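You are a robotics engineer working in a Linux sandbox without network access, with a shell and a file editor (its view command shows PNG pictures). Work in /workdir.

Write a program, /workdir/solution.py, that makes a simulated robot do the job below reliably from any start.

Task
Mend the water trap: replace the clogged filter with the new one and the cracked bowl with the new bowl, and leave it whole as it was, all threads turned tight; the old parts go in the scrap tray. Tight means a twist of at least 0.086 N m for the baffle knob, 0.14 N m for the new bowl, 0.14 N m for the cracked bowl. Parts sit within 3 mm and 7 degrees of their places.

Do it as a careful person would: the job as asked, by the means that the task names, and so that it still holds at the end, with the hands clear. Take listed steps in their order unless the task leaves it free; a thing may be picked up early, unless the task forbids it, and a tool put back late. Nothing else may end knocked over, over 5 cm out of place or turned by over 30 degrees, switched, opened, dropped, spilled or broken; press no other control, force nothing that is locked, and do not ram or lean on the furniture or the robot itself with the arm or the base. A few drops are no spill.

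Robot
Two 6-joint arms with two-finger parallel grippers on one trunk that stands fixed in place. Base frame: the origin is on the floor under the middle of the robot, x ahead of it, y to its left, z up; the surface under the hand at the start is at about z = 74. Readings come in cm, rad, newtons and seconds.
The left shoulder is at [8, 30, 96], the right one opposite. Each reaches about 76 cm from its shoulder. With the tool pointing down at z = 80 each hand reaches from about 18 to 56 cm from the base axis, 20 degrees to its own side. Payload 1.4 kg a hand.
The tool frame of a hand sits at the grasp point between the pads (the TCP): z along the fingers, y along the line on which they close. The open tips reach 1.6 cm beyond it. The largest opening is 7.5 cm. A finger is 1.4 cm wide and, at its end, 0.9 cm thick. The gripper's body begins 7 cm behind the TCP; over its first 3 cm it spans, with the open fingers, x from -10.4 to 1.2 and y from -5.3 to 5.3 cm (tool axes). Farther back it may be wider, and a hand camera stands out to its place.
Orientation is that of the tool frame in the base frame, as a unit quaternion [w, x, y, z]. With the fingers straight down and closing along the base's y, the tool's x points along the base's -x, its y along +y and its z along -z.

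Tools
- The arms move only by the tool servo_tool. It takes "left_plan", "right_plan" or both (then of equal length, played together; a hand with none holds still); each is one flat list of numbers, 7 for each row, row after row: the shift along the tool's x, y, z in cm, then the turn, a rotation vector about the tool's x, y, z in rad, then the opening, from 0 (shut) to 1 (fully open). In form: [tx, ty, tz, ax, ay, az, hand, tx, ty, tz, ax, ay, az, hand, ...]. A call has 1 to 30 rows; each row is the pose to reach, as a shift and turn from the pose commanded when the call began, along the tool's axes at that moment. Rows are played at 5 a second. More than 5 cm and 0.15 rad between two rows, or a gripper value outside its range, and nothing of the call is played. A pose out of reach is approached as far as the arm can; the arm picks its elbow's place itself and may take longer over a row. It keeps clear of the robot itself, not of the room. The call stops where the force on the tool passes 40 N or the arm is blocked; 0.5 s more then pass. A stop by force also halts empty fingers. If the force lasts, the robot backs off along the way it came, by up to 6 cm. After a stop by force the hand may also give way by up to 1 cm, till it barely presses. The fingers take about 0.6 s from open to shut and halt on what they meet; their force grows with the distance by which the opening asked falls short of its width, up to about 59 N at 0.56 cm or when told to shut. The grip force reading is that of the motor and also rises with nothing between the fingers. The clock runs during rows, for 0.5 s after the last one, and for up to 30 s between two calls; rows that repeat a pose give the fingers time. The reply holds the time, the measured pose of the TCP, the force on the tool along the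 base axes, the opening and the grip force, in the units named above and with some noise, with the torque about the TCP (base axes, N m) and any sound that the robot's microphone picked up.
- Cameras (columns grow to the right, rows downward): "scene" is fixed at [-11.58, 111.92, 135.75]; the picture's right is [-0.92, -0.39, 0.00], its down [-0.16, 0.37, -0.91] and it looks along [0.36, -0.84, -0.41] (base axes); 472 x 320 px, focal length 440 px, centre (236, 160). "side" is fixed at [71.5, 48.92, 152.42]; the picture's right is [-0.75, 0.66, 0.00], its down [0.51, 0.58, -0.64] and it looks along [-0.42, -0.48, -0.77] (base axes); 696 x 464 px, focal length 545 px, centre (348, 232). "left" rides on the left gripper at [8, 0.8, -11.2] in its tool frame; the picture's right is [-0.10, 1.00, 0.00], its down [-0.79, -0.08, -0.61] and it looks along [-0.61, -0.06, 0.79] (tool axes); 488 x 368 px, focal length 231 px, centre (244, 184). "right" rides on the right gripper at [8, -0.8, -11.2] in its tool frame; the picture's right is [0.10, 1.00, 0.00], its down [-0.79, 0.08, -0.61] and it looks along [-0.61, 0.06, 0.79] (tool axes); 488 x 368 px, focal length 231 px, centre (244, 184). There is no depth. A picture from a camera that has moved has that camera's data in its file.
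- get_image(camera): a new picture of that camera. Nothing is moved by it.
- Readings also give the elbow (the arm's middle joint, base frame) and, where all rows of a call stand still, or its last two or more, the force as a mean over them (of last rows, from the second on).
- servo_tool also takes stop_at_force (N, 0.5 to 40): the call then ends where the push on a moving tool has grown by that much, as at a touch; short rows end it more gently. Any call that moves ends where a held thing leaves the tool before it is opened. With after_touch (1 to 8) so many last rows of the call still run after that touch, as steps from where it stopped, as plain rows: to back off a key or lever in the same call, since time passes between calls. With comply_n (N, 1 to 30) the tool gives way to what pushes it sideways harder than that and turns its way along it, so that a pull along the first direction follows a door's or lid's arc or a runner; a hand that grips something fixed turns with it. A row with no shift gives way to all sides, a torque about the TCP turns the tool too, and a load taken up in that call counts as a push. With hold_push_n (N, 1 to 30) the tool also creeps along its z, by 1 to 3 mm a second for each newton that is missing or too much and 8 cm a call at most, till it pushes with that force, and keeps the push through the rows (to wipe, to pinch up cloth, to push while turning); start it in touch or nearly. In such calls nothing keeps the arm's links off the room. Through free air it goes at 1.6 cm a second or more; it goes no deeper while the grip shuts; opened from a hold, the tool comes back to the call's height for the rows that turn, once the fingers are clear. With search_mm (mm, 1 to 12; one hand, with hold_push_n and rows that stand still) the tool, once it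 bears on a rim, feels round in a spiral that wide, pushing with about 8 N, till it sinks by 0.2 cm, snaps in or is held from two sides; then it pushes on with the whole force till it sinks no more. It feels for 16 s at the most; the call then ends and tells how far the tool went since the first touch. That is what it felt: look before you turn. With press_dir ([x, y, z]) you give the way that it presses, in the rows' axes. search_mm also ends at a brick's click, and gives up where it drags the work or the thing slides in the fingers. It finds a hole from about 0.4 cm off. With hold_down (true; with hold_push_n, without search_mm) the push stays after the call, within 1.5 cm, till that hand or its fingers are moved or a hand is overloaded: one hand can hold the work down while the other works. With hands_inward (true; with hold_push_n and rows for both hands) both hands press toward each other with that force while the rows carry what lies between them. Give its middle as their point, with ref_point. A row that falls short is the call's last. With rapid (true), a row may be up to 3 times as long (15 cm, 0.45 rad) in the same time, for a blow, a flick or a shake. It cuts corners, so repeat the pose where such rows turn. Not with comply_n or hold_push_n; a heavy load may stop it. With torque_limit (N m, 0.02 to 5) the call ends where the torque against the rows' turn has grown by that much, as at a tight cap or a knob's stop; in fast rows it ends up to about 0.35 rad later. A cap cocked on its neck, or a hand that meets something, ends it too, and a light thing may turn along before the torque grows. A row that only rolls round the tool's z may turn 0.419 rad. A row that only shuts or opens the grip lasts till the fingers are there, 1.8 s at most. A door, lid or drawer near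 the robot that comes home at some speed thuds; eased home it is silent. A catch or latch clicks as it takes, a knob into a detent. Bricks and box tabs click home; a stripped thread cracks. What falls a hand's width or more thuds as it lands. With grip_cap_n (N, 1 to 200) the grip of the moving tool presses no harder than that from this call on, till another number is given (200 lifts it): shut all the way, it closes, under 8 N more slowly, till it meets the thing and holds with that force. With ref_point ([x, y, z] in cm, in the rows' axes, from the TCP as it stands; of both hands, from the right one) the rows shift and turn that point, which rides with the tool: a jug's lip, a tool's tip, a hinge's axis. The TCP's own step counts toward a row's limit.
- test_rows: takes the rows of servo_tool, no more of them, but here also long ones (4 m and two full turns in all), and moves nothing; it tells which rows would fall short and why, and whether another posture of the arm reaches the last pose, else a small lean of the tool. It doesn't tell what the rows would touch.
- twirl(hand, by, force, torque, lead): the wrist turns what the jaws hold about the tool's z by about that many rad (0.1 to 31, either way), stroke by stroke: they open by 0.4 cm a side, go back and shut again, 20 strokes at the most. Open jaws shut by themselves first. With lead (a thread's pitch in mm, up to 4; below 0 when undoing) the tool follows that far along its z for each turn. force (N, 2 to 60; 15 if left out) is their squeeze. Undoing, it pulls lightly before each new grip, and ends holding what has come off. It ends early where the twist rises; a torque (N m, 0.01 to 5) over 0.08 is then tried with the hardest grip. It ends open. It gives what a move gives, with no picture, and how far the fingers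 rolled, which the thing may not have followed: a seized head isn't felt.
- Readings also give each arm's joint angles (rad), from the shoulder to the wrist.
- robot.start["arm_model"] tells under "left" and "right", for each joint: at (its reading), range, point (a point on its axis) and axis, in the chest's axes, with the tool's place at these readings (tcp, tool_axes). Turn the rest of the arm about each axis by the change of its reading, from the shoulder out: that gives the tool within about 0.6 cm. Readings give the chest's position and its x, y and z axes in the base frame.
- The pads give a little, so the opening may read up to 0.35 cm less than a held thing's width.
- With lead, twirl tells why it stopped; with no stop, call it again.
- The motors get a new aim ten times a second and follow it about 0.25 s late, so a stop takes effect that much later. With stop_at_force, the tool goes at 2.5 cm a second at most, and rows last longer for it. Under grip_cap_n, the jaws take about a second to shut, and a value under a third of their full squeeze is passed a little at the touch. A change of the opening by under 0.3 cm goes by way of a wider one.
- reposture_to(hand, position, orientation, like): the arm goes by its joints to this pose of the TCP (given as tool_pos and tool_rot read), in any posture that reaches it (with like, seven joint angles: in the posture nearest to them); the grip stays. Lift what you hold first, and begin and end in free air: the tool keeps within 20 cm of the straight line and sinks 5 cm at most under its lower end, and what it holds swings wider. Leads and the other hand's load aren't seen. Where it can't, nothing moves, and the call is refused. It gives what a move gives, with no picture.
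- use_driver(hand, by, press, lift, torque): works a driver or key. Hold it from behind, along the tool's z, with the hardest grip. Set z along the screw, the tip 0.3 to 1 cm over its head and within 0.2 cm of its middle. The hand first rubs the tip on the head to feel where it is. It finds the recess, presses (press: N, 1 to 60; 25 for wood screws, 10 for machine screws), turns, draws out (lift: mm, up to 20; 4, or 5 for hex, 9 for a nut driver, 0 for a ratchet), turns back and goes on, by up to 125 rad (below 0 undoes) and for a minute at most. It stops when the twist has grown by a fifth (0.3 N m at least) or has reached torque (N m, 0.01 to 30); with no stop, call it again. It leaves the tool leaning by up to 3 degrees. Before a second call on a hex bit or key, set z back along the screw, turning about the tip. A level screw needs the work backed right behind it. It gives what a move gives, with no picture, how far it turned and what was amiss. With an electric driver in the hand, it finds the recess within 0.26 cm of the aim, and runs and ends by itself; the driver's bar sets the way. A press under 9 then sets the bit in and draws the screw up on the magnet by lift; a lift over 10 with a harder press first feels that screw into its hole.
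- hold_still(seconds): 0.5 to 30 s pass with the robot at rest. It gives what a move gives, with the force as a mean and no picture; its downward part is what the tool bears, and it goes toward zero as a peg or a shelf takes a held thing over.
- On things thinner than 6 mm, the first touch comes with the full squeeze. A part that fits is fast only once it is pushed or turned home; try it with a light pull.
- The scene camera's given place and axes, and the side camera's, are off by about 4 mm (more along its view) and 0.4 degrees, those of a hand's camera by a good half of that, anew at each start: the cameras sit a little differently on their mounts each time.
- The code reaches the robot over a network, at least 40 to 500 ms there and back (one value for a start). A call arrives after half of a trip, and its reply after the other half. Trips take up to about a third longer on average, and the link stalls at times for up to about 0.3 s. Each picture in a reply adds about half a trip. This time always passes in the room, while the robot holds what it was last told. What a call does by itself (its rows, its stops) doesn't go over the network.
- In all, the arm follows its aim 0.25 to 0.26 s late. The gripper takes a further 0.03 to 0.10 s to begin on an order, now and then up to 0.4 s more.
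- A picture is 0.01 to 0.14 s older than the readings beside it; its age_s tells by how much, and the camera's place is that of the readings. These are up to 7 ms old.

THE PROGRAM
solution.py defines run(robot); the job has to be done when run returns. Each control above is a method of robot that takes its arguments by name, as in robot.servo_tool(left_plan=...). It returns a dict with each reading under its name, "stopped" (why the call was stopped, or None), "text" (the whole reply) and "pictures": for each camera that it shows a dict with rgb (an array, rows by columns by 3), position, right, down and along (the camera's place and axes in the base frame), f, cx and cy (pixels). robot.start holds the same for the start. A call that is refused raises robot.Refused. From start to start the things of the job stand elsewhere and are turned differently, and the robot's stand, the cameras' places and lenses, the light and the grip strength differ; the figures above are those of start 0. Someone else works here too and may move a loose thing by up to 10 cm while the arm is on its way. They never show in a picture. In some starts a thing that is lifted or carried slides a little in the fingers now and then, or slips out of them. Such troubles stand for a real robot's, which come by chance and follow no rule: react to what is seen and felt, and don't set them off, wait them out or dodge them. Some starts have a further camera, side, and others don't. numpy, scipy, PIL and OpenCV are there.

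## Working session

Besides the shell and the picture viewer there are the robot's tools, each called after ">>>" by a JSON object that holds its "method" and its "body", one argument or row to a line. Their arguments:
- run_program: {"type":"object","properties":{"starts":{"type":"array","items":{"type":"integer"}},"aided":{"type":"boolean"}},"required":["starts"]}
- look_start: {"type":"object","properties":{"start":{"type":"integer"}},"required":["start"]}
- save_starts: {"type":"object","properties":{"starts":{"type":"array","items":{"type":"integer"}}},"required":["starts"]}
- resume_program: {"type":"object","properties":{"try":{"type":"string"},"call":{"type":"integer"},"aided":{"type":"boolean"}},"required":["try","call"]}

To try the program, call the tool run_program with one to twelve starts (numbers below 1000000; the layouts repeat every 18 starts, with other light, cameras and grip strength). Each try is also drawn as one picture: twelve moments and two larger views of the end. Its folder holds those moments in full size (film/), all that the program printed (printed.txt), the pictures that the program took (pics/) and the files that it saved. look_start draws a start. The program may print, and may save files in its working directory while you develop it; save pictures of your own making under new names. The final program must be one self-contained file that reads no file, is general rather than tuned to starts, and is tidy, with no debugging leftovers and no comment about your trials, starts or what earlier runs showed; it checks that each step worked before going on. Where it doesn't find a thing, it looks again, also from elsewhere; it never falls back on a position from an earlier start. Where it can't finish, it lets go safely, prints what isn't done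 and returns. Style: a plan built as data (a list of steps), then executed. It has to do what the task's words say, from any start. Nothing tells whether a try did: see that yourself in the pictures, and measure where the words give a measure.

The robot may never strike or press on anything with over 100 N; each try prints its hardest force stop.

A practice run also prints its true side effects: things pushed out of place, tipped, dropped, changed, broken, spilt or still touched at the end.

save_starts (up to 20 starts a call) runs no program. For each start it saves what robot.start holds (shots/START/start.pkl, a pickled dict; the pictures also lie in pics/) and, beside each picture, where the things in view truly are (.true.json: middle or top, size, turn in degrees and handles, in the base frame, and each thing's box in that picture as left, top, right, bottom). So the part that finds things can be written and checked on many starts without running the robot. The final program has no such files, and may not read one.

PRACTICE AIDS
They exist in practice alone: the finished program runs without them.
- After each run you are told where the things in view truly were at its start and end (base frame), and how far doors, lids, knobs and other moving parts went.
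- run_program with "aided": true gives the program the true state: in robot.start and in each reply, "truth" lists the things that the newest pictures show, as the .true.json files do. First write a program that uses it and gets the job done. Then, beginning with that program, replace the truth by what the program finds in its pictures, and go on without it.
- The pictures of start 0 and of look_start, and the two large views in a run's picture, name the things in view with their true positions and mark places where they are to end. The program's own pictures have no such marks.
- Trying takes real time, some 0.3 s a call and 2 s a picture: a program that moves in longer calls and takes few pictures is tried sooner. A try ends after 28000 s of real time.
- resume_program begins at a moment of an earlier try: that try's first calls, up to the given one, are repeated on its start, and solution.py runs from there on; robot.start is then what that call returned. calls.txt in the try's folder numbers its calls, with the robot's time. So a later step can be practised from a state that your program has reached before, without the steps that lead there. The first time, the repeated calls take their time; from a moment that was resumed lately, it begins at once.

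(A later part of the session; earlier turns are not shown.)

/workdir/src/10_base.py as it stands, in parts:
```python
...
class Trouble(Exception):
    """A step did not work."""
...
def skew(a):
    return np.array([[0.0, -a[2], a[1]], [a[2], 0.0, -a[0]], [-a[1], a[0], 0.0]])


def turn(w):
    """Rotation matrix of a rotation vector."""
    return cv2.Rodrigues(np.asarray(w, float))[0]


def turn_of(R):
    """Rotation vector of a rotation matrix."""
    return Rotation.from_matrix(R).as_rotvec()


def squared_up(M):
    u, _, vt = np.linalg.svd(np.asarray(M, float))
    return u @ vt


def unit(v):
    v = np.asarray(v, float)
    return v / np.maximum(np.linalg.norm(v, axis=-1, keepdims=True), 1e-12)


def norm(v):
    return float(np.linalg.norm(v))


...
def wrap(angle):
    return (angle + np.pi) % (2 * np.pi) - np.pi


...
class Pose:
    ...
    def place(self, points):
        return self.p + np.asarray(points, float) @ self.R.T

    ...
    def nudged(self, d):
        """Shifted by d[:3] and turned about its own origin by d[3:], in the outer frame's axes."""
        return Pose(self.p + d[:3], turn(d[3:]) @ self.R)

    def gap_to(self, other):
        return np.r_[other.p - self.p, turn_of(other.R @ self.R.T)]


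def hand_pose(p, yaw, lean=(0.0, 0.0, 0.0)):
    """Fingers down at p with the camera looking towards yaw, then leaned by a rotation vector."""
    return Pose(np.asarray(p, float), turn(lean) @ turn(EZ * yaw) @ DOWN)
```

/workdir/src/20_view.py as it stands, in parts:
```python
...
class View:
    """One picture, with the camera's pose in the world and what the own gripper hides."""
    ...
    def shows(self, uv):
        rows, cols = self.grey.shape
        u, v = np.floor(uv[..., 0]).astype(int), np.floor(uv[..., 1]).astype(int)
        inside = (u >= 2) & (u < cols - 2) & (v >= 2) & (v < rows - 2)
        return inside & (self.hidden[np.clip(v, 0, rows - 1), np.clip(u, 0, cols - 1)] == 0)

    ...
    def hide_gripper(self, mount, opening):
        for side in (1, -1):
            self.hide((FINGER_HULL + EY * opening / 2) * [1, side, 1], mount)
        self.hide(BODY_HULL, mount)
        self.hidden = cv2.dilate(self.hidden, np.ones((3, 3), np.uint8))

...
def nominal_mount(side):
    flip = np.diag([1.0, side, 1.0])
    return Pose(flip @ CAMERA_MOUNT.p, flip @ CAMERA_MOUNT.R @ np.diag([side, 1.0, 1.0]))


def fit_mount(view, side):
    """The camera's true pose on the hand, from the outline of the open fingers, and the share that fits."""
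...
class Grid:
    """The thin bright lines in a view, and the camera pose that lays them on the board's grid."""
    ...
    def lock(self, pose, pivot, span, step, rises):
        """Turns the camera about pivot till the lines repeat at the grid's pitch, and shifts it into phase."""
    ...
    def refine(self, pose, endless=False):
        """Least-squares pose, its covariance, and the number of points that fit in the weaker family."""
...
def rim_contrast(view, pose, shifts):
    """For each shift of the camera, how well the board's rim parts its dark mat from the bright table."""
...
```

```bash
cd /workdir; cat > src/30_arm.py <<'E'

# ---------------------------------------------------------------- the arms

JOINTS = [0, 1, 3, 4, 5, 6]
JOINT_SLACK = np.array([0.0072, 0.0205, 0.0178, 0.0150, 0.0150, 0.0145])
STRAIGHT_ELBOW = 0.24


class Chain:
    """Kinematics of one arm as its motors read it, in the base frame."""

    def __init__(self, start, name):
        model = start["arm_model"][name]
        chest = Pose(np.array(start["chest position"], float), np.array(start["chest axes"], float).T)
        self.zero = np.array(model["at"])[JOINTS]
        self.low, self.high = np.array(model["range"])[JOINTS].T
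        self.low[2] = STRAIGHT_ELBOW
        self.points = chest.place(np.array(model["point"])[JOINTS])
        self.axes = unit(np.array(model["axis"])[JOINTS] @ chest.R.T)
        self.tool = chest @ Pose(np.array(model["tcp"], float), squared_up(np.array(model["tool_axes"]).T))

    def forward(self, q):
        """The tool's pose and the Jacobian."""
        R, t = np.eye(3), np.zeros(3)
        axes, points = np.empty((6, 3)), np.empty((6, 3))
        for j, angle in enumerate(q - self.zero):
            axes[j], points[j] = R @ self.axes[j], R @ self.points[j] + t
            R = R @ turn(self.axes[j] * angle)
            t = points[j] - R @ self.points[j]
        tool = Pose(R @ self.tool.p + t, R @ self.tool.R)
        return tool, np.vstack([np.cross(axes, tool.p - points).T, axes.T])

    def inverse(self, goal, seed):
        """Joint angles for a pose, or None where it is out of reach."""
        q = seed.copy()
        for _ in range(30):
            tool, J = self.forward(q)
            gap = tool.gap_to(goal)
            if norm(gap * [1, 1, 1, 20, 20, 20]) < 2e-3:
                return q
            step = np.linalg.solve(J.T @ J + 1e-6 * np.eye(6), J.T @ gap)
            q = q + step * min(1.0, 0.5 / np.abs(step).max())
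            q[2] = max(q[2], STRAIGHT_ELBOW + 0.03)
        return None

    def room(self, q):
        """How far the nearest joint is from its end."""
        if q is None:
            return -np.inf
        return float(np.min(np.minimum(q - self.low, self.high - q) * [1, 1, 0.4, 1, 1, 1]))


class Calibration:
    """Kalman filter that learns where the tool truly is for given motor readings.

    State: joint offsets, sag under gravity, play in the gears, the shoulder's pose, a turn of the
    tool frame, and an error that holds only near the present posture.
    """
    OFFSET, SAG, PLAY, SHOULDER, TOOL, LOCAL = (slice(0, 6), slice(6, 12), slice(12, 18), slice(18, 24),
                                                slice(24, 27), slice(27, 33))
    LOCAL_SPREAD = np.array([0.09] * 3 + [0.0025] * 3)

    def __init__(self, chain, board):
        self.chain, self.board = chain, np.array(board, float)
        self.x = np.zeros(33)
        self.x[self.PLAY] = [-0.0028, -0.0008, 0.0, -0.001, -0.0015, -0.0015]
        self.P = np.diag(np.r_[0.02, 0.02, 0.02, 0.05, 0.05, 0.05, 0.0, 0.015, 0.02, 0.02, 0.0, 0.0, [0.0012] * 6,
                               4.0, 4.0, 0.5, 0.012, 0.015, 0.03, [0.004] * 3, self.LOCAL_SPREAD] ** 2)

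    def bend(self, q, way):
        """What the joints truly have beyond their readings, and the load that each bears."""
        tool, J = self.chain.forward(q)
        load = (J[2] + np.cross(J[3:].T, tool.R @ [-4.4, 0.0, -14.0])[:, 2]) / 40
        return self.x[self.OFFSET] + self.x[self.SAG] * load + self.x[self.PLAY] * way, load

    def shoulder(self):
        centre = self.chain.points[0]
        d = self.x[self.SHOULDER]
        R = turn(d[3:])
        return Pose(centre + d[:3] - R @ centre - self.board, R)

    def predict(self, q, way):
        """The tool's true pose in the world, and its derivative by the state."""
        bend, load = self.bend(q, way)
        tool, J = self.chain.forward(q + bend)
        frame = self.shoulder()
        J = np.vstack([frame.R @ J[:3], frame.R @ J[3:]])
        base = np.eye(6)
        base[:3, 3:] = -skew(frame.R @ (tool.p - self.chain.points[0]))
        tool = frame @ tool @ Pose(np.zeros(3), turn(self.x[self.TOOL]))
        H = np.hstack([J, J * load, J * way, base, np.vstack([np.zeros((3, 3)), tool.R]), np.eye(6)])
        return tool.nudged(self.x[self.LOCAL]), H

    def solve(self, goal, seed, way):
        """Motor readings at which the tool truly has this pose, or None."""
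        plain = goal.nudged(-self.x[self.LOCAL]) @ Pose(np.zeros(3), turn(-self.x[self.TOOL]))
        true = self.chain.inverse(self.shoulder().inverse() @ plain, seed + self.x[self.OFFSET])
        return None if true is None else true - self.bend(true - self.x[self.OFFSET], way)[0]

    def travel(self, change):
        """Lets the local error fade as the posture changes."""
        keep = np.ones(33)
        keep[self.LOCAL] = np.exp(-norm(change) / 0.6 - 0.01)
        self.x *= keep
        self.P = self.P * np.outer(keep, keep)
        self.P[self.LOCAL, self.LOCAL] += np.diag(self.LOCAL_SPREAD ** 2 * (1 - keep[self.LOCAL] ** 2))

    def spread(self, q, way):
        H = self.predict(q, way)[1]
        return H @ self.P @ H.T

    def learn(self, q, way, seen, covariance):
        prior = self.x.copy()
        for _ in range(3):
            tool, H = self.predict(q, way)
            gain = self.P @ H.T @ np.linalg.inv(H @ self.P @ H.T + covariance)
            self.x = prior + gain @ (tool.gap_to(seen) + H @ (self.x - prior))
        self.P = self.P - gain @ H @ self.P
        self.P = (self.P + self.P.T) / 2


class Arm:
    """One arm, moved to true poses in the world with the friction of its joints allowed for."""

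    def __init__(self, robot, name, board):
        self.robot, self.name = robot, name
        self.side = 1 if name == "left" else -1
        self.chain = Chain(robot.start, name)
        self.calibration = Calibration(self.chain, board)
        self.mount = nominal_mount(self.side)
        self.q = self.chain.zero.copy()
        self.way = np.zeros(6)
        self.read(robot.start)
        self.aim = self.q.copy()
        self.grip = 1.0
        self.anchored = False
        self.view = None

    def read(self, reply):
        self.reply = reply
        q = np.array(reply[self.name + "_joint angles"], float)[JOINTS]
        tool, J = self.chain.forward(q)
        gap = np.array(reply[self.name + "_tool_pos"]) - tool.p
        q += J[:3].T @ np.linalg.solve(J[:3] @ J[:3].T + 100 * np.eye(3), gap)
        self.calibration.travel(q - self.q)
        self.q = q
        self.width = reply[self.name + "_width"]

    @property
    def pose(self):
        return self.calibration.predict(self.q, self.way)[0]

    @property
    def shoulder(self):
        return self.calibration.shoulder().place(self.chain.points[0])

    def bearing(self, point):
        """The direction from the shoulder to a point."""
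        d = np.asarray(point)[:2] - self.shoulder[:2]
        return float(np.arctan2(d[1], d[0]))

    def joints_for(self, goal, seed=None):
        if seed is None:
            bearing = self.bearing(goal.p)
            roll = wrap(np.arctan2(-goal.R[1, 0], -goal.R[0, 0]) - bearing)
            seed = np.array([-self.side * bearing, 0.5, 1.5, 1.0, np.pi / 2, self.side * roll])
        return self.calibration.solve(goal, seed, np.zeros(6))

    def room(self, goal):
        return self.chain.room(self.joints_for(goal))

    def line(self, goals, speed):
        """Joint angles row by row along straight lines through the goals, easing in and out."""
        poses = [self.pose] + list(goals)
        gaps = [a.gap_to(b) for a, b in zip(poses, poses[1:])]
        ends = np.r_[0.0, np.cumsum([max(norm(g[:3]), 22 * norm(g[3:]), 1e-4) for g in gaps])]
        rows = int(np.ceil(ends[-1] / (0.2 * speed))) + 1
        steps = np.minimum(np.minimum(np.arange(rows) + 1.0, np.arange(rows)[::-1] + 0.5), 2.5)
        q, path = self.q, []
        for s in np.cumsum(steps) / steps.sum() * ends[-1]:
            k = min(np.searchsorted(ends, s) - 1, len(gaps) - 1)
            goal = poses[k].nudged(gaps[k] * (s - ends[k]) / (ends[k + 1] - ends[k]))
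            near = self.calibration.solve(goal, q, self.way)
            if near is not None and self.chain.room(near) > 0:
                near = self.calibration.solve(goal, near, self.ways(near - q, self.way))
            if near is None or self.chain.room(near) < 0:
                raise Trouble(f"the {self.name} arm does not reach {np.round(goal.p, 1)}")
            q = near
            path.append(q)
        return path

    @staticmethod
    def ways(change, before):
        return np.clip(before + change / 0.002, -1, 1)

    def follow(self, path, opening=None, rest=1, touching=False, **options):
        """Plays joint angles as rows, each led by the slack that friction takes up.

        In free air the pose that the motors aim at is then reckoned anew from where the arm got to.
        """
        grip = self.grip if opening is None else float(np.clip(opening / FULL_OPENING, 0, 1))
        q, start, way = self.q, self.q, self.way
        lead = np.clip((self.aim - q) / JOINT_SLACK, -1, 1)
        aims, last = [], self.aim
        for row in path:
            lead, way, q = self.ways(row - q, lead), self.ways(row - q, way), row
            aim = np.clip(q + JOINT_SLACK * lead, self.chain.low + 0.03, self.chain.high - 0.015)
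            gap = self.chain.forward(last)[0].gap_to(self.chain.forward(aim)[0])
            parts = int(max(norm(gap[:3]) / 4.5, norm(gap[3:]) / 0.135)) + 1
            aims += [last + (aim - last) * (k + 1) / parts for k in range(parts)]
            last = aim
        aims += [last] * rest
        for first in range(0, len(aims), 30):
            origin, rows = self.chain.forward(self.aim)[0].inverse(), []
            for aim in aims[first:first + 30]:
                step = origin @ self.chain.forward(aim)[0]
                rows += [*step.p, *turn_of(step.R), grip]
            self.read(self.robot.servo_tool(**{self.name + "_plan": [float(v) for v in rows]}, **options))
            self.aim, self.grip = aim, grip
            if self.reply["stopped"] or "out of reach" in self.reply["text"]:
                self.way = self.ways(self.q - start, self.way)
                self.aim = self.q + JOINT_SLACK * self.way
                return False
        moved = np.max(np.abs(np.array([start, *path]) - start), axis=0) > 0.03
        self.way = np.where(moved, way, self.ways(self.q - start, self.way))
        if not touching:
            slid = (np.abs(self.q - start) > 0.003) | moved
            lag = np.clip(self.aim - self.q, -1.6 * JOINT_SLACK, 1.6 * JOINT_SLACK)
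            self.aim = self.q + np.where(slid & (np.abs(lead) == 1), JOINT_SLACK * lead, lag)
        return True

    def go(self, *goals, speed=11.0, **options):
        return self.follow(self.line(goals, speed), **options)

    def settle(self, goal, within=0.06, tries=5):
        """Corrects the pose till the readings put the tool at the goal."""
        for _ in range(tries):
            gap = self.pose.gap_to(goal)
            if norm(gap[:3]) < within and norm(gap[3:]) < within / 7:
                return True
            self.go(goal, speed=4.0)
        return norm(self.pose.gap_to(goal)[:3]) < 2 * within

    def jaws(self, opening, rest=3, **options):
        return self.follow([], opening, rest, touching=True, **options)

    def call(self, tool, **arguments):
        """Runs one of the robot's own skills, after which the motors aim where the arm is."""
        self.read(getattr(self.robot, tool)(**arguments))
        self.aim, self.way = self.q.copy(), np.zeros(6)
        return self.reply

    def look(self):
        """A picture from the hand's camera, placed in the world by the board's grid where that shows."""
        view = View(self.robot.get_image(camera=self.name)["pictures"][self.name])
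        view.hide_gripper(self.mount, self.width)
        q = self.chain.inverse(view.told @ nominal_mount(self.side).inverse(), self.q)
        if q is not None and np.abs(q - self.q).max() < 0.02:
            self.q = q
        view.fixed = self.fix(view)
        view.tool = self.pose
        view.pose = view.tool @ self.mount
        self.view = view
        return view

    def fix(self, view):
        grid, tool = Grid(view), self.pose
        spread = self.calibration.spread(self.q, self.way)
        doubt = np.degrees(np.sqrt(np.diag(spread)[3:]).max())
        searches = [(9.0, 1.5, (-1.2, -0.6, 0.0, 0.6, 1.2))] if doubt > 1.5 else [
            (0.75, 0.75, (-0.3, 0.0, 0.3)), (3.0, 1.0, (-0.5, 0.0, 0.5))]
        for search in searches:
            camera, power = grid.lock(tool @ self.mount, tool.p, *search)
            if power < 0.45:
                continue
            camera, covariance, count = grid.refine(camera, endless=not self.anchored)
            if count < (150 if doubt > 1.5 else 60):
                continue
            seen = camera @ self.mount.inverse()
            carry = np.eye(6)
            carry[:3, 3:] = -skew(seen.p - camera.p)
            covariance = carry @ covariance @ carry.T + np.diag([0.01] * 3 + [0.0005] * 3) ** 2
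            gap = tool.gap_to(seen)
            surprise = gap @ np.linalg.solve(spread + covariance, gap)
            LOG('fix', self.name, 'pw %.2f n %d surprise %.0f' % (power, count, surprise), np.round(gap[:3], 2), np.round(np.degrees(gap[3:]), 2))  # DEV
            if surprise < 120:
                self.calibration.learn(self.q, self.way, seen, covariance)
                return True
        LOG('no fix', self.name, 'pw %.2f' % power)  # DEV
        return False

E
cat > src/05_dev.py <<'E'
import pickle, time, os, sys, json  # DEV
import numpy as np  # DEV
np.set_printoptions(precision=2, suppress=True, linewidth=170)  # DEV
def LOG(*a): print(*a, flush=True)  # DEV
class Tap:  # DEV
    def __init__(s, robot): s.robot, s.start, s.Refused, s.n, s.truth, s.t = robot, robot.start, robot.Refused, 0, robot.start.get('truth'), 0  # DEV
    def __getattr__(s, name):  # DEV
        if name.startswith('__'): raise AttributeError(name)  # DEV
        def f(**k):  # DEV
            r = getattr(s.robot, name)(**k); s.n += 1; s.t = r.get('t', s.t)  # DEV
            if r.get('truth') and name == 'get_image': s.truth = r['truth']  # DEV
            x = [l for l in r['text'].split('\n') if not l.startswith(('left_', 'right_', 'chest', 't:', 'taken')) and 'joints allow' not in l]  # DEV
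            if x or r.get('stopped'): LOG('   [%d %s t=%.0f]' % (s.n, name, s.t), r.get('stopped'), x)  # DEV
            return r  # DEV
        return f  # DEV
E
cat > build.py <<'E'
import sys,glob,re
final='final' in sys.argv
extra=[a for a in sys.argv[1:] if a.endswith('.py')]
files=sorted(glob.glob('/workdir/src/[1-8]*.py'))+(extra or ['/workdir/src/90_run.py'])
text=''.join(open(f).read() for f in files)
if final:
    text='\n'.join(l for l in text.split('\n') if not l.endswith('# DEV'))
    text=re.sub(r'\n{4,}','\n\n\n',text).rstrip()+'\n'
else:
    text=open('/workdir/src/05_dev.py').read()+text
compile(text,'solution.py','exec')
open('/workdir/solution.py','w').write(text)
E
mkdir -p exp; cat > exp/common.py <<'E'

import copyreg
def save(tag, robot, **state):
    arms = state['arms']
    keep = {h: (a.robot, a.view) for h, a in arms.items()}
    blob = {h: dict(x=a.calibration.x, P=a.calibration.P, board=a.calibration.board, mount=(a.mount.p, a.mount.R), way=a.way, aim=a.aim, grip=a.grip, q=a.q, width=a.width) for h, a in arms.items()}
    pickle.dump((blob, {k: v for k, v in state.items() if k != 'arms'}, robot.first), open('state_%s.pkl' % tag, 'wb'))
    LOG('SAVED', tag, 'at call', robot.n)

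def load(path, robot):
    blob, state, first = pickle.load(open(path, 'rb'))
    robot.first = first; robot.start = first
    arms = {}
    for h, b in blob.items():
        a = Arm(robot, h, b['board']); a.calibration.x = b['x']; a.calibration.P = b['P']; a.mount = Pose(*b['mount'])
        a.way, a.aim, a.grip, a.q, a.width, a.anchored = b['way'], b['aim'], b['grip'], b['q'], b['width'], True
        arms[h] = a
    return arms, state

def things(robot, B):
    return {t['name']: dict(t, centre=np.array(t['centre']) - B) for t in robot.truth if 'centre' in t}

def show(robot, B, *names):
    for n, t in things(robot, B).items():
        if any(k in n for k in names): LOG('   TRUE', n, t['centre'], t['size'], 'yaw', t['yaw'], 'tilt', t['tilt'], np.array(t['foot_top_z']) - 75)

def setup(robot, h):
    robot.first = {k: v for k, v in robot.start.items()}
    B = np.array([t for t in robot.start['truth'] if t['name'] == 'repair board'][0]['centre'])
    arms = {n: Arm(robot, n, B) for n in ('left', 'right')}
    for n, a in arms.items():
        a.mount, share = fit_mount(View(robot.start['pictures'][n]), a.side)
    o = arms['right' if h == 'left' else 'left']
    o.go(hand_pose(np.array([22, 42 * o.side, 98]) - B, 0))
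    a = arms[h]
    for p, yaw in (((-3, 6 * a.side, 16), -0.3 * a.side), ((-2, 2 * a.side, 14), -1.2 * a.side), ((-4, 2 * a.side, 13), 0.3 * a.side)):
        a.go(hand_pose(p, yaw)); v = a.look()
        sh = np.array([np.r_[k * GRID_PITCH, 0] for k in itertools.product(range(-3, 4), repeat=2)])
        sc = rim_contrast(v, v.pose, sh); LOG('anchor', sh[sc.argmax()], np.sort(sc)[-3:])
        a.calibration.board -= sh[sc.argmax()]
    a.anchored = True
    return arms, B

def rep(a, goal, tag=''):
    g = goal.gap_to(a.pose); r = a.reply
    LOG('  ', tag, 'at', a.pose.p, 'err', g[:3], np.degrees(g[3:]), 'w', a.width, 'F', r[a.name + '_ft_force'], r[a.name + '_ft_torque'], 'g', r[a.name + '_grasp_force'])
E
cat > exp/e1.py <<'E'

def run(robot):
    robot = Tap(robot); h = 'left'
    arms, B = setup(robot, h); a = arms[h]
    C = np.array([-5.0, 1.5, 0])
    yaw = a.bearing(C) - 0.9
    for z in (13.0, 9.0, 6.5):
        g = hand_pose(C + EZ * z, yaw); a.go(g); rep(a, g, 'go'); a.settle(g); rep(a, g, 'settled'); a.look(); a.settle(g); rep(a, g, 'seen')
    save('a', robot, arms=arms, B=B, yaw=yaw)
    a.jaws(0, grip_cap_n=25); rep(a, g, 'shut'); a.look(); show(robot, B, 'crack', 'head')
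    for k in range(4):
        r = a.call('twirl', hand=h, by=-6.28, force=30, lead=-2); rep(a, g, 'twirl'); a.look(); show(robot, B, 'crack', 'head')
        if 'off' in r['text'].split('chest axes')[-1] : break
    robot.get_image(camera='side'); show(robot, B, 'crack', 'head', 'knob', 'filter')
    save('b', robot, arms=arms, B=B, yaw=yaw)
E
python3 build.py exp/common.py exp/e1.py
```

```text
(no output)
```

>>> {"method": "run_program", "body": {
  "starts": [14],
  "aided": true
}}

```text
start 14: the program ran to its end; ended at 259 s after 49 calls; force stops 0; side effects: trap head is still touched; trap bowl old is still touched; picture: runs/006_start14/film.png
truly, at the start (base frame, cm): new filter middle [21.6, 27.6, 75.2], turned -87.0 degrees; new bowl middle [28.7, 23.0, 78.6], turned 38.0 degrees; cracked bowl middle [30.5, 6.5, 81.6], turned -90.0 degrees; scrap tray top [31.0, -8.0, 75.4], turned -90.0 degrees; water trap head middle [30.0, 6.5, 78.7], turned -90.0 degrees; scrap tray middle [31.0, -8.0, 76.2], turned -90.0 degrees; repair board middle [35.5, 5.0, 75.0], turned -90.0 degrees; trap leaflet middle [66.8, 4.8, 87.3], turned -86.0 degrees
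truly, at the end (base frame, cm): new filter middle [21.6, 27.6, 75.2], turned -87.0 degrees; new bowl middle [28.4, 22.8, 78.6], turned 38.0 degrees; cracked bowl middle [30.7, 6.3, 81.9], turned -131.0 degrees; scrap tray top [30.9, -8.1, 75.4], turned -90.0 degrees; water trap head middle [30.0, 6.3, 78.9], turned -89.0 degrees; repair board middle [35.3, 4.9, 75.0], turned -90.0 degrees; scrap tray middle [30.9, -8.1, 76.2], turned -90.0 degrees; trap leaflet middle [66.8, 4.8, 87.3], turned -86.0 degrees
11 -0.04] w 4.05 F [-0.1, -0.4, -0.3] [0.01, -0.08, 0.0] g 22.2
fix left pw 0.92 n 1028 surprise 2 [-0.02  0.04 -0.04] [ 0.08 -0.04  0.04]
   TRUE cracked bowl [-5.1  1.5  6.6] [4.4, 4.3, 7.2] yaw -90.0 tilt 0 [ 3.  10.2]
   TRUE water trap head [-5.5  1.5  3.8] [7.6, 5.3, 7.5] yaw -90.0 tilt 0 [0.  7.5]
   [41 twirl t=131] None ['fingers rolled: -3.578', 'strokes: 5']
   twirl at [-5.04  1.91  4.94] err [-0.04  0.41 -1.56] [  1.15   1.19 163.49] w 7.5 F [-1.3, 0.2, -0.3] [-0.02, -0.04, 0.08] g 0.0
fix left pw 0.86 n 1013 surprise 9 [ 0.11  0.08 -0.01] [-0.02  0.01 -0.45]
   TRUE cracked bowl [-5.2  1.3  6.7] [4.4, 4.3, 7.2] yaw 114.0 tilt 0 [ 3.1 10.3]
   TRUE water trap head [-5.6  1.3  3.7] [7.6, 5.3, 7.5] yaw -90.0 tilt 0 [0.  7.5]
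   [43 twirl t=199] None ['fingers rolled: -2.967', 'strokes: 3']
   twirl at [-6.03 -0.15  4.95] err [-1.03 -1.65 -1.55] [  4.81  -1.11 144.92] w 7.5 F [-0.3, 0.4, -1.0] [-0.02, -0.02, 0.06] g 0.1
fix left pw 0.89 n 883 surprise 4 [ 0.03  0.09 -0.04] [-0.05 -0.06 -0.17]
   TRUE cracked bowl [-5.1  1.3  6.8] [4.4, 4.3, 7.2] yaw -129.0 tilt 0 [ 3.2 10.4]
   TRUE water trap head [-5.6  1.3  3.7] [7.6, 5.3, 7.5] yaw -89.0 tilt 0 [0.  7.5]
   [45 twirl t=229] the arm has no room for the strokes ['fingers rolled: -0.052', 'strokes: 3', 'stopped: the arm has no room for the strokes']
   twirl at [-5.41 -0.52  4.99] err [-0.41 -2.02 -1.51] [  3.74  -0.38 170.23] w 3.62 F [2.2, -2.9, -0.1] [0.0, -0.02, -0.02] g 29.6
fix left pw 0.89 n 959 surprise 7 [-0.02  0.05  0.01] [ 0.09  0.06 -0.34]
   TRUE cracked bowl [-4.9  1.3  6.9] [4.4, 4.3, 7.2] yaw -131.0 tilt 3 [ 3.2 10.6]
   TRUE water trap head [-5.5  1.3  3.9] [7.6, 5.3, 7.5] yaw -89.0 tilt 3 [0.  7.8]
   [47 twirl t=258] the arm has no room for the strokes ['fingers rolled: -0.052', 'strokes: 3', 'stopped: the arm has no room for the strokes']
   twirl at [-5.75 -0.82  4.83] err [-0.75 -2.32 -1.67] [  6.19   0.17 165.31] w 3.74 F [2.8, -1.7, -0.6] [-0.04, -0.07, -0.15] g 27.6
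fix left pw 0.92 n 956 surprise 10 [ 0.09  0.11 -0.04] [-0.03  0.07  0.08]
   TRUE cracked bowl [-4.8  1.3  6.9] [4.4, 4.3, 7.2] yaw -131.0 tilt 3 [ 3.1 10.7]
   TRUE water trap head [-5.5  1.3  3.9] [7.6, 5.3, 7.5] yaw -89.0 tilt 3 [0.  7.8]
   TRUE new filter [-13.9  22.6   0.2] [1.9, 1.9, 2.4] yaw -87.0 tilt 0 [-1.   1.4]
   TRUE cracked bowl [-4.8  1.3  6.9] [4.4, 4.3, 7.2] yaw -131.0 tilt 3 [ 3.1 10.7]
   TRUE water trap head [-5.5  1.3  3.9] [7.6, 5.3, 7.5] yaw -89.0 tilt 3 [0.  7.8]
SAVED b at call 49
```

```bash
cd /workdir; ls -la; ls runs src exp; cat build.py; cat src/05_dev.py src/10_base.py
```

```text
total 145400
drwxr-xr-x  9 agent agent     4096 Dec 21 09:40 .
drwxr-xr-x 22 root  root      4096 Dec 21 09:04 ..
-rw-r--r--  1 agent agent  5221020 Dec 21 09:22 A.pkl
-rw-r--r--  1 agent agent      508 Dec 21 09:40 build.py
-rw-r--r--  1 agent agent 52988610 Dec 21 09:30 cal.pkl
-rw-r--r--  1 agent agent     1241 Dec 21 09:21 cal1.py
-rw-r--r--  1 agent agent     2944 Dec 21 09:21 cal2.py
-rw-r--r--  1 agent agent     1330 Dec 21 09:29 cal3.py
-rw-r--r--  1 agent agent     1960 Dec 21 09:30 cal4.py
-rw-r--r--  1 agent agent     3465 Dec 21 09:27 dev.py
drwxr-xr-x  2 agent agent     4096 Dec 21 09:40 exp
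-rw-r--r--  1 agent agent 90557924 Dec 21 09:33 fing.pkl
-rw-r--r--  1 agent agent      869 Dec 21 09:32 fing.py
-rw-r--r--  1 agent agent     2591 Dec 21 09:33 fing2.py
-rw-r--r--  1 agent agent      808 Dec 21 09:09 mont.py
drwxr-xr-x  2 agent agent     4096 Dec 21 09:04 pics
drwxr-xr-x  8 agent agent     4096 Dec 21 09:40 runs
drwxr-xr-x 38 agent agent     4096 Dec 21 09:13 shots
-rw-r--r--  1 agent agent    32827 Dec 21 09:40 solution.py
drwxr-xr-x  2 agent agent     4096 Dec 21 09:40 src
drwxr-xr-x  3 agent agent     4096 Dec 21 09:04 start0
-rw-r--r--  1 agent agent      601 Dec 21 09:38 t_anchor.py
-rw-r--r--  1 agent agent      362 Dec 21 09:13 tr.py
drwxr-xr-x  2 agent agent     4096 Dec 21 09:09 view
exp:
common.py
e1.py

runs:
003_start0
004_start14
004_start9
005_start15
005_start2
006_start14

src:
05_dev.py
10_base.py
20_view.py
30_arm.py
import sys,glob,re
final='final' in sys.argv
extra=[a for a in sys.argv[1:] if a.endswith('.py')]
files=sorted(glob.glob('/workdir/src/[1-8]*.py'))+(extra or ['/workdir/src/90_run.py'])
text=''.join(open(f).read() for f in files)
if final:
    text='\n'.join(l for l in text.split('\n') if not l.endswith('# DEV'))
    text=re.sub(r'\n{4,}','\n\n\n',text).rstrip()+'\n'
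else:
    text=open('/workdir/src/05_dev.py').read()+text
compile(text,'solution.py','exec')
open('/workdir/solution.py','w').write(text)
import pickle, time, os, sys, json  # DEV
import numpy as np  # DEV
np.set_printoptions(precision=2, suppress=True, linewidth=170)  # DEV
def LOG(*a): print(*a, flush=True)  # DEV
class Tap:  # DEV
    def __init__(s, robot): s.robot, s.start, s.Refused, s.n, s.truth, s.t = robot, robot.start, robot.Refused, 0, robot.start.get('truth'), 0  # DEV
    def __getattr__(s, name):  # DEV
        if name.startswith('__'): raise AttributeError(name)  # DEV
        def f(**k):  # DEV
            r = getattr(s.robot, name)(**k); s.n += 1; s.t = r.get('t', s.t)  # DEV
            if r.get('truth') and name == 'get_image': s.truth = r['truth']  # DEV
            x = [l for l in r['text'].split('\n') if not l.startswith(('left_', 'right_', 'chest', 't:', 'taken')) and 'joints allow' not in l]  # DEV
            if x or r.get('stopped'): LOG('   [%d %s t=%.0f]' % (s.n, name, s.t), r.get('stopped'), x)  # DEV
            return r  # DEV
        return f  # DEV
"""Mends the water trap: new filter and new bowl on, old ones into the scrap tray.

Lengths are in cm. The world frame lies at the middle of the repair board's top face, square with its
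grid. The grid gives the true pose of each hand camera, which corrects the arms' readings as they go.
"""
import itertools
from dataclasses import dataclass

import cv2
import numpy as np
from scipy import ndimage as ndi
from scipy.optimize import least_squares
from scipy.spatial.transform import Rotation

EX, EY, EZ = np.eye(3)
DOWN = np.diag([-1.0, 1.0, -1.0])


class Trouble(Exception):
    """A step did not work."""


# ---------------------------------------------------------------- geometry

def skew(a):
    return np.array([[0.0, -a[2], a[1]], [a[2], 0.0, -a[0]], [-a[1], a[0], 0.0]])


def turn(w):
    """Rotation matrix of a rotation vector."""
    return cv2.Rodrigues(np.asarray(w, float))[0]


def turn_of(R):
    """Rotation vector of a rotation matrix."""
    return Rotation.from_matrix(R).as_rotvec()


def squared_up(M):
    u, _, vt = np.linalg.svd(np.asarray(M, float))
    return u @ vt


def unit(v):
    v = np.asarray(v, float)
    return v / np.maximum(np.linalg.norm(v, axis=-1, keepdims=True), 1e-12)


def norm(v):
    return float(np.linalg.norm(v))


def heading(angle):
    return np.array([np.cos(angle), np.sin(angle), 0.0])


def wrap(angle):
    return (angle + np.pi) % (2 * np.pi) - np.pi


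def at_height(p, z):
    return np.array([p[0], p[1], z], float)


def angle_between(a, b):
    return float(np.arccos(np.clip(unit(a) @ unit(b), -1.0, 1.0)))


def swing(a, b):
    """The shortest rotation that takes direction a to direction b."""
    return turn(unit(np.cross(a, b)) * angle_between(a, b))


@dataclass
class Pose:
    p: np.ndarray
    R: np.ndarray

    def __matmul__(self, other):
        return Pose(self.p + self.R @ other.p, self.R @ other.R)

    def inverse(self):
        return Pose(-self.R.T @ self.p, self.R.T)

    def place(self, points):
        return self.p + np.asarray(points, float) @ self.R.T

    def local(self, points):
        return (np.asarray(points, float) - self.p) @ self.R

    def moved(self, shift):
        return Pose(self.p + shift, self.R)

    def nudged(self, d):
        """Shifted by d[:3] and turned about its own origin by d[3:], in the outer frame's axes."""
        return Pose(self.p + d[:3], turn(d[3:]) @ self.R)

    def gap_to(self, other):
        return np.r_[other.p - self.p, turn_of(other.R @ self.R.T)]


def hand_pose(p, yaw, lean=(0.0, 0.0, 0.0)):
    """Fingers down at p with the camera looking towards yaw, then leaned by a rotation vector."""
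    return Pose(np.asarray(p, float), turn(lean) @ turn(EZ * yaw) @ DOWN)
```

```bash
cd /workdir; cat src/20_view.py
```

```text
# ---------------------------------------------------------------- pictures

# Outline of the open fingers in the left hand's tool frame, each line from the tip back, with the
# side on which the background lies. The right hand is the mirror image.
FINGER_LINES = [
    (1, [[0.44, -3.75, 1.34], [-0.15, -3.75, 1.42], [-0.81, -3.75, 1.01], [-1.66, -3.75, -0.04],
         [-2.62, -3.75, -1.47], [-3.50, -3.75, -2.80]]),
    (-1, [[0.5, -4.136, 1.44], [0.5, -4.319, 0.45], [0.5, -4.477, -0.54], [0.5, -4.748, -1.52],
          [0.5, -5.258, -2.68], [0.5, -5.837, -4.09]]),
    (-1, [[0.25, 3.75, 1.50], [-0.35, 3.75, 1.59], [-1.03, 3.75, 1.04], [-1.87, 3.75, 0.02],
          [-2.72, 3.75, -1.49], [-3.52, 3.75, -2.85]]),
    (1, [[0.5, 4.080, 1.26], [0.5, 4.271, 0.23], [0.5, 4.434, -0.80], [0.5, 4.740, -1.71],
         [0.5, 5.245, -2.87], [0.5, 5.764, -4.12]]),
]
FINGER_HULL = np.array([[0.55, 0.0, 1.55], [-0.7, 0.0, 1.6], [0.55, 0.45, 1.5], [0.55, 1.05, -1.7],
                        [0.55, 2.7, -5.6], [0.55, 2.9, -7.2], [-5.5, 0.0, -6.0], [0.55, 0.0, -7.2]])
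BODY_HULL = np.array([[x, y, z] for x in (-10.4, 1.3) for y in (-5.3, 5.3) for z in (-6.6, -9.5)])
CAMERA_MOUNT = Pose(np.array([7.959, 0.777, -11.273]), turn([-0.4960, -0.5470, 1.6010]))
FULL_OPENING = 7.5


class View:
    """One picture, with the camera's pose in the world and what the own gripper hides."""

    def __init__(self, picture):
        self.rgb = np.asarray(picture["rgb"])[..., :3].astype(np.float32)
        self.grey = self.rgb.mean(2)
        self.f = picture["f"]
        self.centre = np.array([picture["cx"], picture["cy"]], float)
        axes = np.array([picture["right"], picture["down"], picture["along"]], float).T
        self.told = Pose(np.array(picture["position"], float), squared_up(axes))
        self.pose = self.told
        self.hidden = np.zeros(self.grey.shape, np.uint8)
        self.tool = None

    def pixels(self, points, pose=None):
        y = (pose or self.pose).local(points)
        return self.centre + self.f * y[..., :2] / np.maximum(y[..., 2:], 0.5)

    def rays(self, uv):
        uv = np.asarray(uv, float)
        return np.concatenate([(uv - self.centre) / self.f, np.ones(uv.shape[:-1] + (1,))], -1)

    def on_level(self, uv, z, pose=None):
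        pose = pose or self.pose
        d = self.rays(uv) @ pose.R.T
        return pose.p + d * ((z - pose.p[2]) / np.minimum(d[..., 2:], -1e-3))

    def sample(self, image, uv):
        at = [uv[..., 1] - 0.5, uv[..., 0] - 0.5]
        if image.ndim == 2:
            return ndi.map_coordinates(image, at, order=1, mode="nearest")
        return np.stack([ndi.map_coordinates(image[..., k], at, order=1, mode="nearest")
                         for k in range(image.shape[2])], -1)

    def shows(self, uv):
        rows, cols = self.grey.shape
        u, v = np.floor(uv[..., 0]).astype(int), np.floor(uv[..., 1]).astype(int)
        inside = (u >= 2) & (u < cols - 2) & (v >= 2) & (v < rows - 2)
        return inside & (self.hidden[np.clip(v, 0, rows - 1), np.clip(u, 0, cols - 1)] == 0)

    def hide(self, points, pose=None):
        uv = np.clip(self.pixels(points, pose), -3000, 3000)
        cv2.fillConvexPoly(self.hidden, cv2.convexHull(np.round(uv - 0.5).astype(np.int32)), 1)

    def hide_gripper(self, mount, opening):
        for side in (1, -1):
            self.hide((FINGER_HULL + EY * opening / 2) * [1, side, 1], mount)
        self.hide(BODY_HULL, mount)
        self.hidden = cv2.dilate(self.hidden, np.ones((3, 3), np.uint8))

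    def edges(self, image, uv, normals, reach, rising):
        """Offset along each normal to the strongest edge, and its strength.

        rising is +1 where the image grows along the normal, -1 where it falls and 0 for either.
        """
        steps = np.arange(-reach - 1, reach + 1.01, 0.25)
        profile = self.sample(image, uv[:, None] + steps[None, :, None] * normals[:, None])
        slope = 4 * ndi.gaussian_filter1d(profile, 3, axis=1, order=1)[:, 4:-4]
        if slope.ndim == 3:
            slope = np.linalg.norm(slope, axis=2)
        else:
            sign = np.broadcast_to(rising, len(uv))[:, None]
            slope = np.where(sign == 0, np.abs(slope), slope * sign)
        k = np.clip(slope.argmax(1), 1, slope.shape[1] - 2)
        i = np.arange(len(k))
        a, b, c = slope[i, k - 1], slope[i, k], slope[i, k + 1]
        return -reach + 0.25 * (k + np.clip((a - c) / 2 / np.minimum(a - 2 * b + c, -1e-6), -1, 1)), b


def nominal_mount(side):
    flip = np.diag([1.0, side, 1.0])
    return Pose(flip @ CAMERA_MOUNT.p, flip @ CAMERA_MOUNT.R @ np.diag([side, 1.0, 1.0]))


def fit_mount(view, side):
    """The camera's true pose on the hand, from the outline of the open fingers, and the share that fits."""
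    points, tangents, outward = [], [], []
    for sign, line in FINGER_LINES:
        line = np.array(line) * [1, side, 1]
        for a, b in zip(line, line[1:]):
            for t in (0.125, 0.375, 0.625, 0.875):
                points.append(a + t * (b - a))
                tangents.append(b - a)
                outward.append(sign * side)
    points, tangents, outward = np.array(points), np.array(tangents), np.array(outward)[:, None]
    mount, x = nominal_mount(side), np.zeros(6)
    for reach, scale in ((12, 2.0), (6, 1.0), (2, 0.3), (2, 0.3)):
        uv = view.pixels(points, mount.nudged(x))
        along = unit(view.pixels(points + 0.01 * tangents, mount.nudged(x)) - uv)
        normals = along[:, ::-1] * [1, -1] * outward
        image = np.log(view.grey + 10) if reach > 2 else view.grey
        found = uv + normals * view.edges(image, uv, normals, reach, 1)[0][:, None]

        def misfit(d):
            off = ((view.pixels(points, mount.nudged(d)) - found) * normals).sum(1)
            return np.r_[off, d[:3] / 0.6, d[3:] / 0.012]

        fit = least_squares(misfit, x, loss="cauchy", f_scale=scale, x_scale=[1] * 3 + [0.05] * 3)
        x = fit.x
    return mount.nudged(x), float(np.mean(np.abs(fit.fun[:-6]) < 0.4))


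# ---------------------------------------------------------------- the board's grid

BOARD_HALF = np.array([15.0, 20.0])
TABLE_Z = -1.0
GRID_PITCH = np.array([1.979, 1.985])
GRID_PHASE = np.array([0.99, 0.0])
GRID_LINES = (np.r_[GRID_PITCH[0] * (np.arange(14) - 6.5), 14.08],
              np.r_[-19.03, GRID_PITCH[1] * np.arange(-9, 10), 19.03])


class Grid:
    """The thin bright lines in a view, and the camera pose that lays them on the board's grid."""

    def __init__(self, view):
        self.view = view
        g = np.log(view.grey + 12)
        gx, gy, gxx, gyy, gxy = (ndi.gaussian_filter(g, 1.0, order=o)
                                 for o in ((0, 1), (1, 0), (0, 2), (2, 0), (1, 1)))
        split = np.hypot((gxx - gyy) / 2, gxy) + 1e-6
        ridge = split - (gxx + gyy) / 2
        weight = np.clip(ridge, 0, 0.05) ** 2
        a = ndi.gaussian_filter((gyy - gxx) / 2 / split * weight, 2.0)
        b = ndi.gaussian_filter(-gxy / split * weight, 2.0)
        straight = np.hypot(a, b) > 0.7 * ndi.gaussian_filter(weight, 2.0)
        angle = 0.5 * np.arctan2(b, a)
        nx, ny = np.cos(angle), np.sin(angle)
        t = -(gx * nx + gy * ny) / np.minimum(gxx * nx * nx + 2 * gxy * nx * ny + gyy * ny * ny, -1e-6)
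        keep = (ridge > 0.010) & straight & (np.abs(t * nx) <= 0.5) & (np.abs(t * ny) <= 0.5)
        rows, cols = np.nonzero(keep)
        normals = np.stack([nx[keep], ny[keep]], -1).astype(float)
        uv = np.stack([cols, rows], -1) + 0.5 + t[keep][:, None] * normals
        smooth = ndi.gaussian_filter(g, 0.7)
        even = np.abs(view.sample(smooth, uv + 2.8 * normals) - view.sample(smooth, uv - 2.8 * normals)) < 0.15
        colour = view.sample(view.rgb, uv)
        keep = even & view.shows(uv) & (colour[:, 0] - colour[:, 1] < 0.25 * (colour.mean(1) + 10))
        self.uv, self.normals = uv[keep], normals[keep]
        self.rays = view.rays(self.uv)

    def families(self, pose):
        """For each point the axis across its line, and how far the line's direction is off."""
        off = [np.abs((unit(v[:2] - self.rays[:, :2] * v[2]) * self.normals).sum(1)) for v in pose.R[:2]]
        return (off[0] < off[1]).astype(int), np.minimum(*off)

    def lock(self, pose, pivot, span, step, rises):
        """Turns the camera about pivot till the lines repeat at the grid's pitch, and shifts it into phase."""
        family, off = self.families(pose)
        far = np.linalg.norm(self.view.on_level(self.uv, 0.0, pose) - pose.p, axis=1)
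        chosen = np.nonzero((off < 0.3) & (far < 1.6 * pose.p[2]))[0]
        chosen = chosen[::max(1, len(chosen) // 400)]
        family = family[chosen]
        if min((family == 0).sum(), (family == 1).sum()) < 25:
            return pose, 0.0
        steps = np.radians(np.arange(-span, span + 0.01, step))
        turns = Rotation.from_rotvec(list(itertools.product(steps, repeat=3))).as_matrix()
        eyes = pivot + turns @ (pose.p - pivot)
        d = np.einsum("kij,nj->kni", turns, self.rays[chosen] @ pose.R.T)
        slope = np.where(family == 0, d[..., 0] / GRID_PITCH[0], d[..., 1] / GRID_PITCH[1]) / -d[..., 2]
        best = (-1.0,)
        for rise in rises:
            angle = (2 * np.pi * slope * (eyes[:, 2:] + rise)).astype(np.float32)
            wave = np.cos(angle) + 1j * np.sin(angle)
            sums = np.stack([wave[:, family == axis].sum(1) for axis in (0, 1)], 1)
            k = np.abs(sums).sum(1).argmax()
            if np.abs(sums[k]).sum() > best[0]:
                best = (np.abs(sums[k]).sum(), eyes[k] + EZ * rise, turns[k], np.angle(sums[k]) / (2 * np.pi))
        power, eye, turned, phase = best
        shift = ((GRID_PHASE - eye[:2]) / GRID_PITCH - phase + 0.5) % 1 - 0.5
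        return Pose(eye + np.r_[shift * GRID_PITCH, 0.0], turned @ pose.R), power / len(chosen)

    def refine(self, pose, endless=False):
        """Least-squares pose, its covariance, and the number of points that fit in the weaker family."""
        for scale in (1.0, 0.5, 0.3):
            ground = self.view.on_level(self.uv, 0.0, pose)
            family, off = self.families(pose)
            keep = off < 0.25
            foot = ground.copy()
            for axis, lines in enumerate(GRID_LINES):
                if endless:
                    lines = GRID_PHASE[axis] + GRID_PITCH[axis] * np.arange(-40, 41)
                nearest = lines[np.abs(ground[:, axis, None] - lines).argmin(1)]
                foot[:, axis] = np.where(family == axis, nearest, ground[:, axis])
                keep &= (ground[:, axis] > lines[0] - 0.4) & (ground[:, axis] < lines[-1] + 0.4)
            if keep.sum() < 60:
                return pose, None, 0
            foot, rays, family = foot[keep], self.rays[keep], family[keep]
            along = np.where(family[:, None] == 0, EY, EX)

            def misfit(d):
                camera = pose.nudged(d)
                plane = np.cross(foot - camera.p, along) @ camera.R
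                return (plane * rays).sum(1) / np.hypot(plane[:, 0], plane[:, 1]) * self.view.f

            fit = least_squares(misfit, np.zeros(6), loss="cauchy", f_scale=scale,
                                x_scale=[1] * 3 + [0.03] * 3, max_nfev=12)
            pose = pose.nudged(fit.x)
        good = np.abs(fit.fun) < 0.5
        covariance = np.linalg.inv(fit.jac.T @ fit.jac + 1e-6 * np.eye(6)) * 0.8 ** 2
        return pose, covariance, int(min((good & (family == 0)).sum(), (good & (family == 1)).sum()))


def rim_contrast(view, pose, shifts):
    """For each shift of the camera, how well the board's rim parts its dark mat from the bright table."""
    inner, outer = [], []
    for axis, sign in itertools.product((0, 1), (1, -1)):
        for s in np.arange(-BOARD_HALF[1 - axis] + 2, BOARD_HALF[1 - axis] - 1.9, 1.0):
            for ring, off, z in ((inner, -1.45, 0.0), (outer, 0.9, -0.6)):
                point = [s, s, z]
                point[axis] = sign * (BOARD_HALF[axis] + off)
                ring.append(point)
    level = np.log(ndi.gaussian_filter(view.grey, 1.0) + 10)
    a, b = (view.pixels(np.array(ring)[None] - shifts[:, None], pose) for ring in (inner, outer))
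    contrast = np.clip(view.sample(level, b) - view.sample(level, a), -0.1, 0.6)
    return (contrast * (view.shows(a) & view.shows(b))).sum(1)
```

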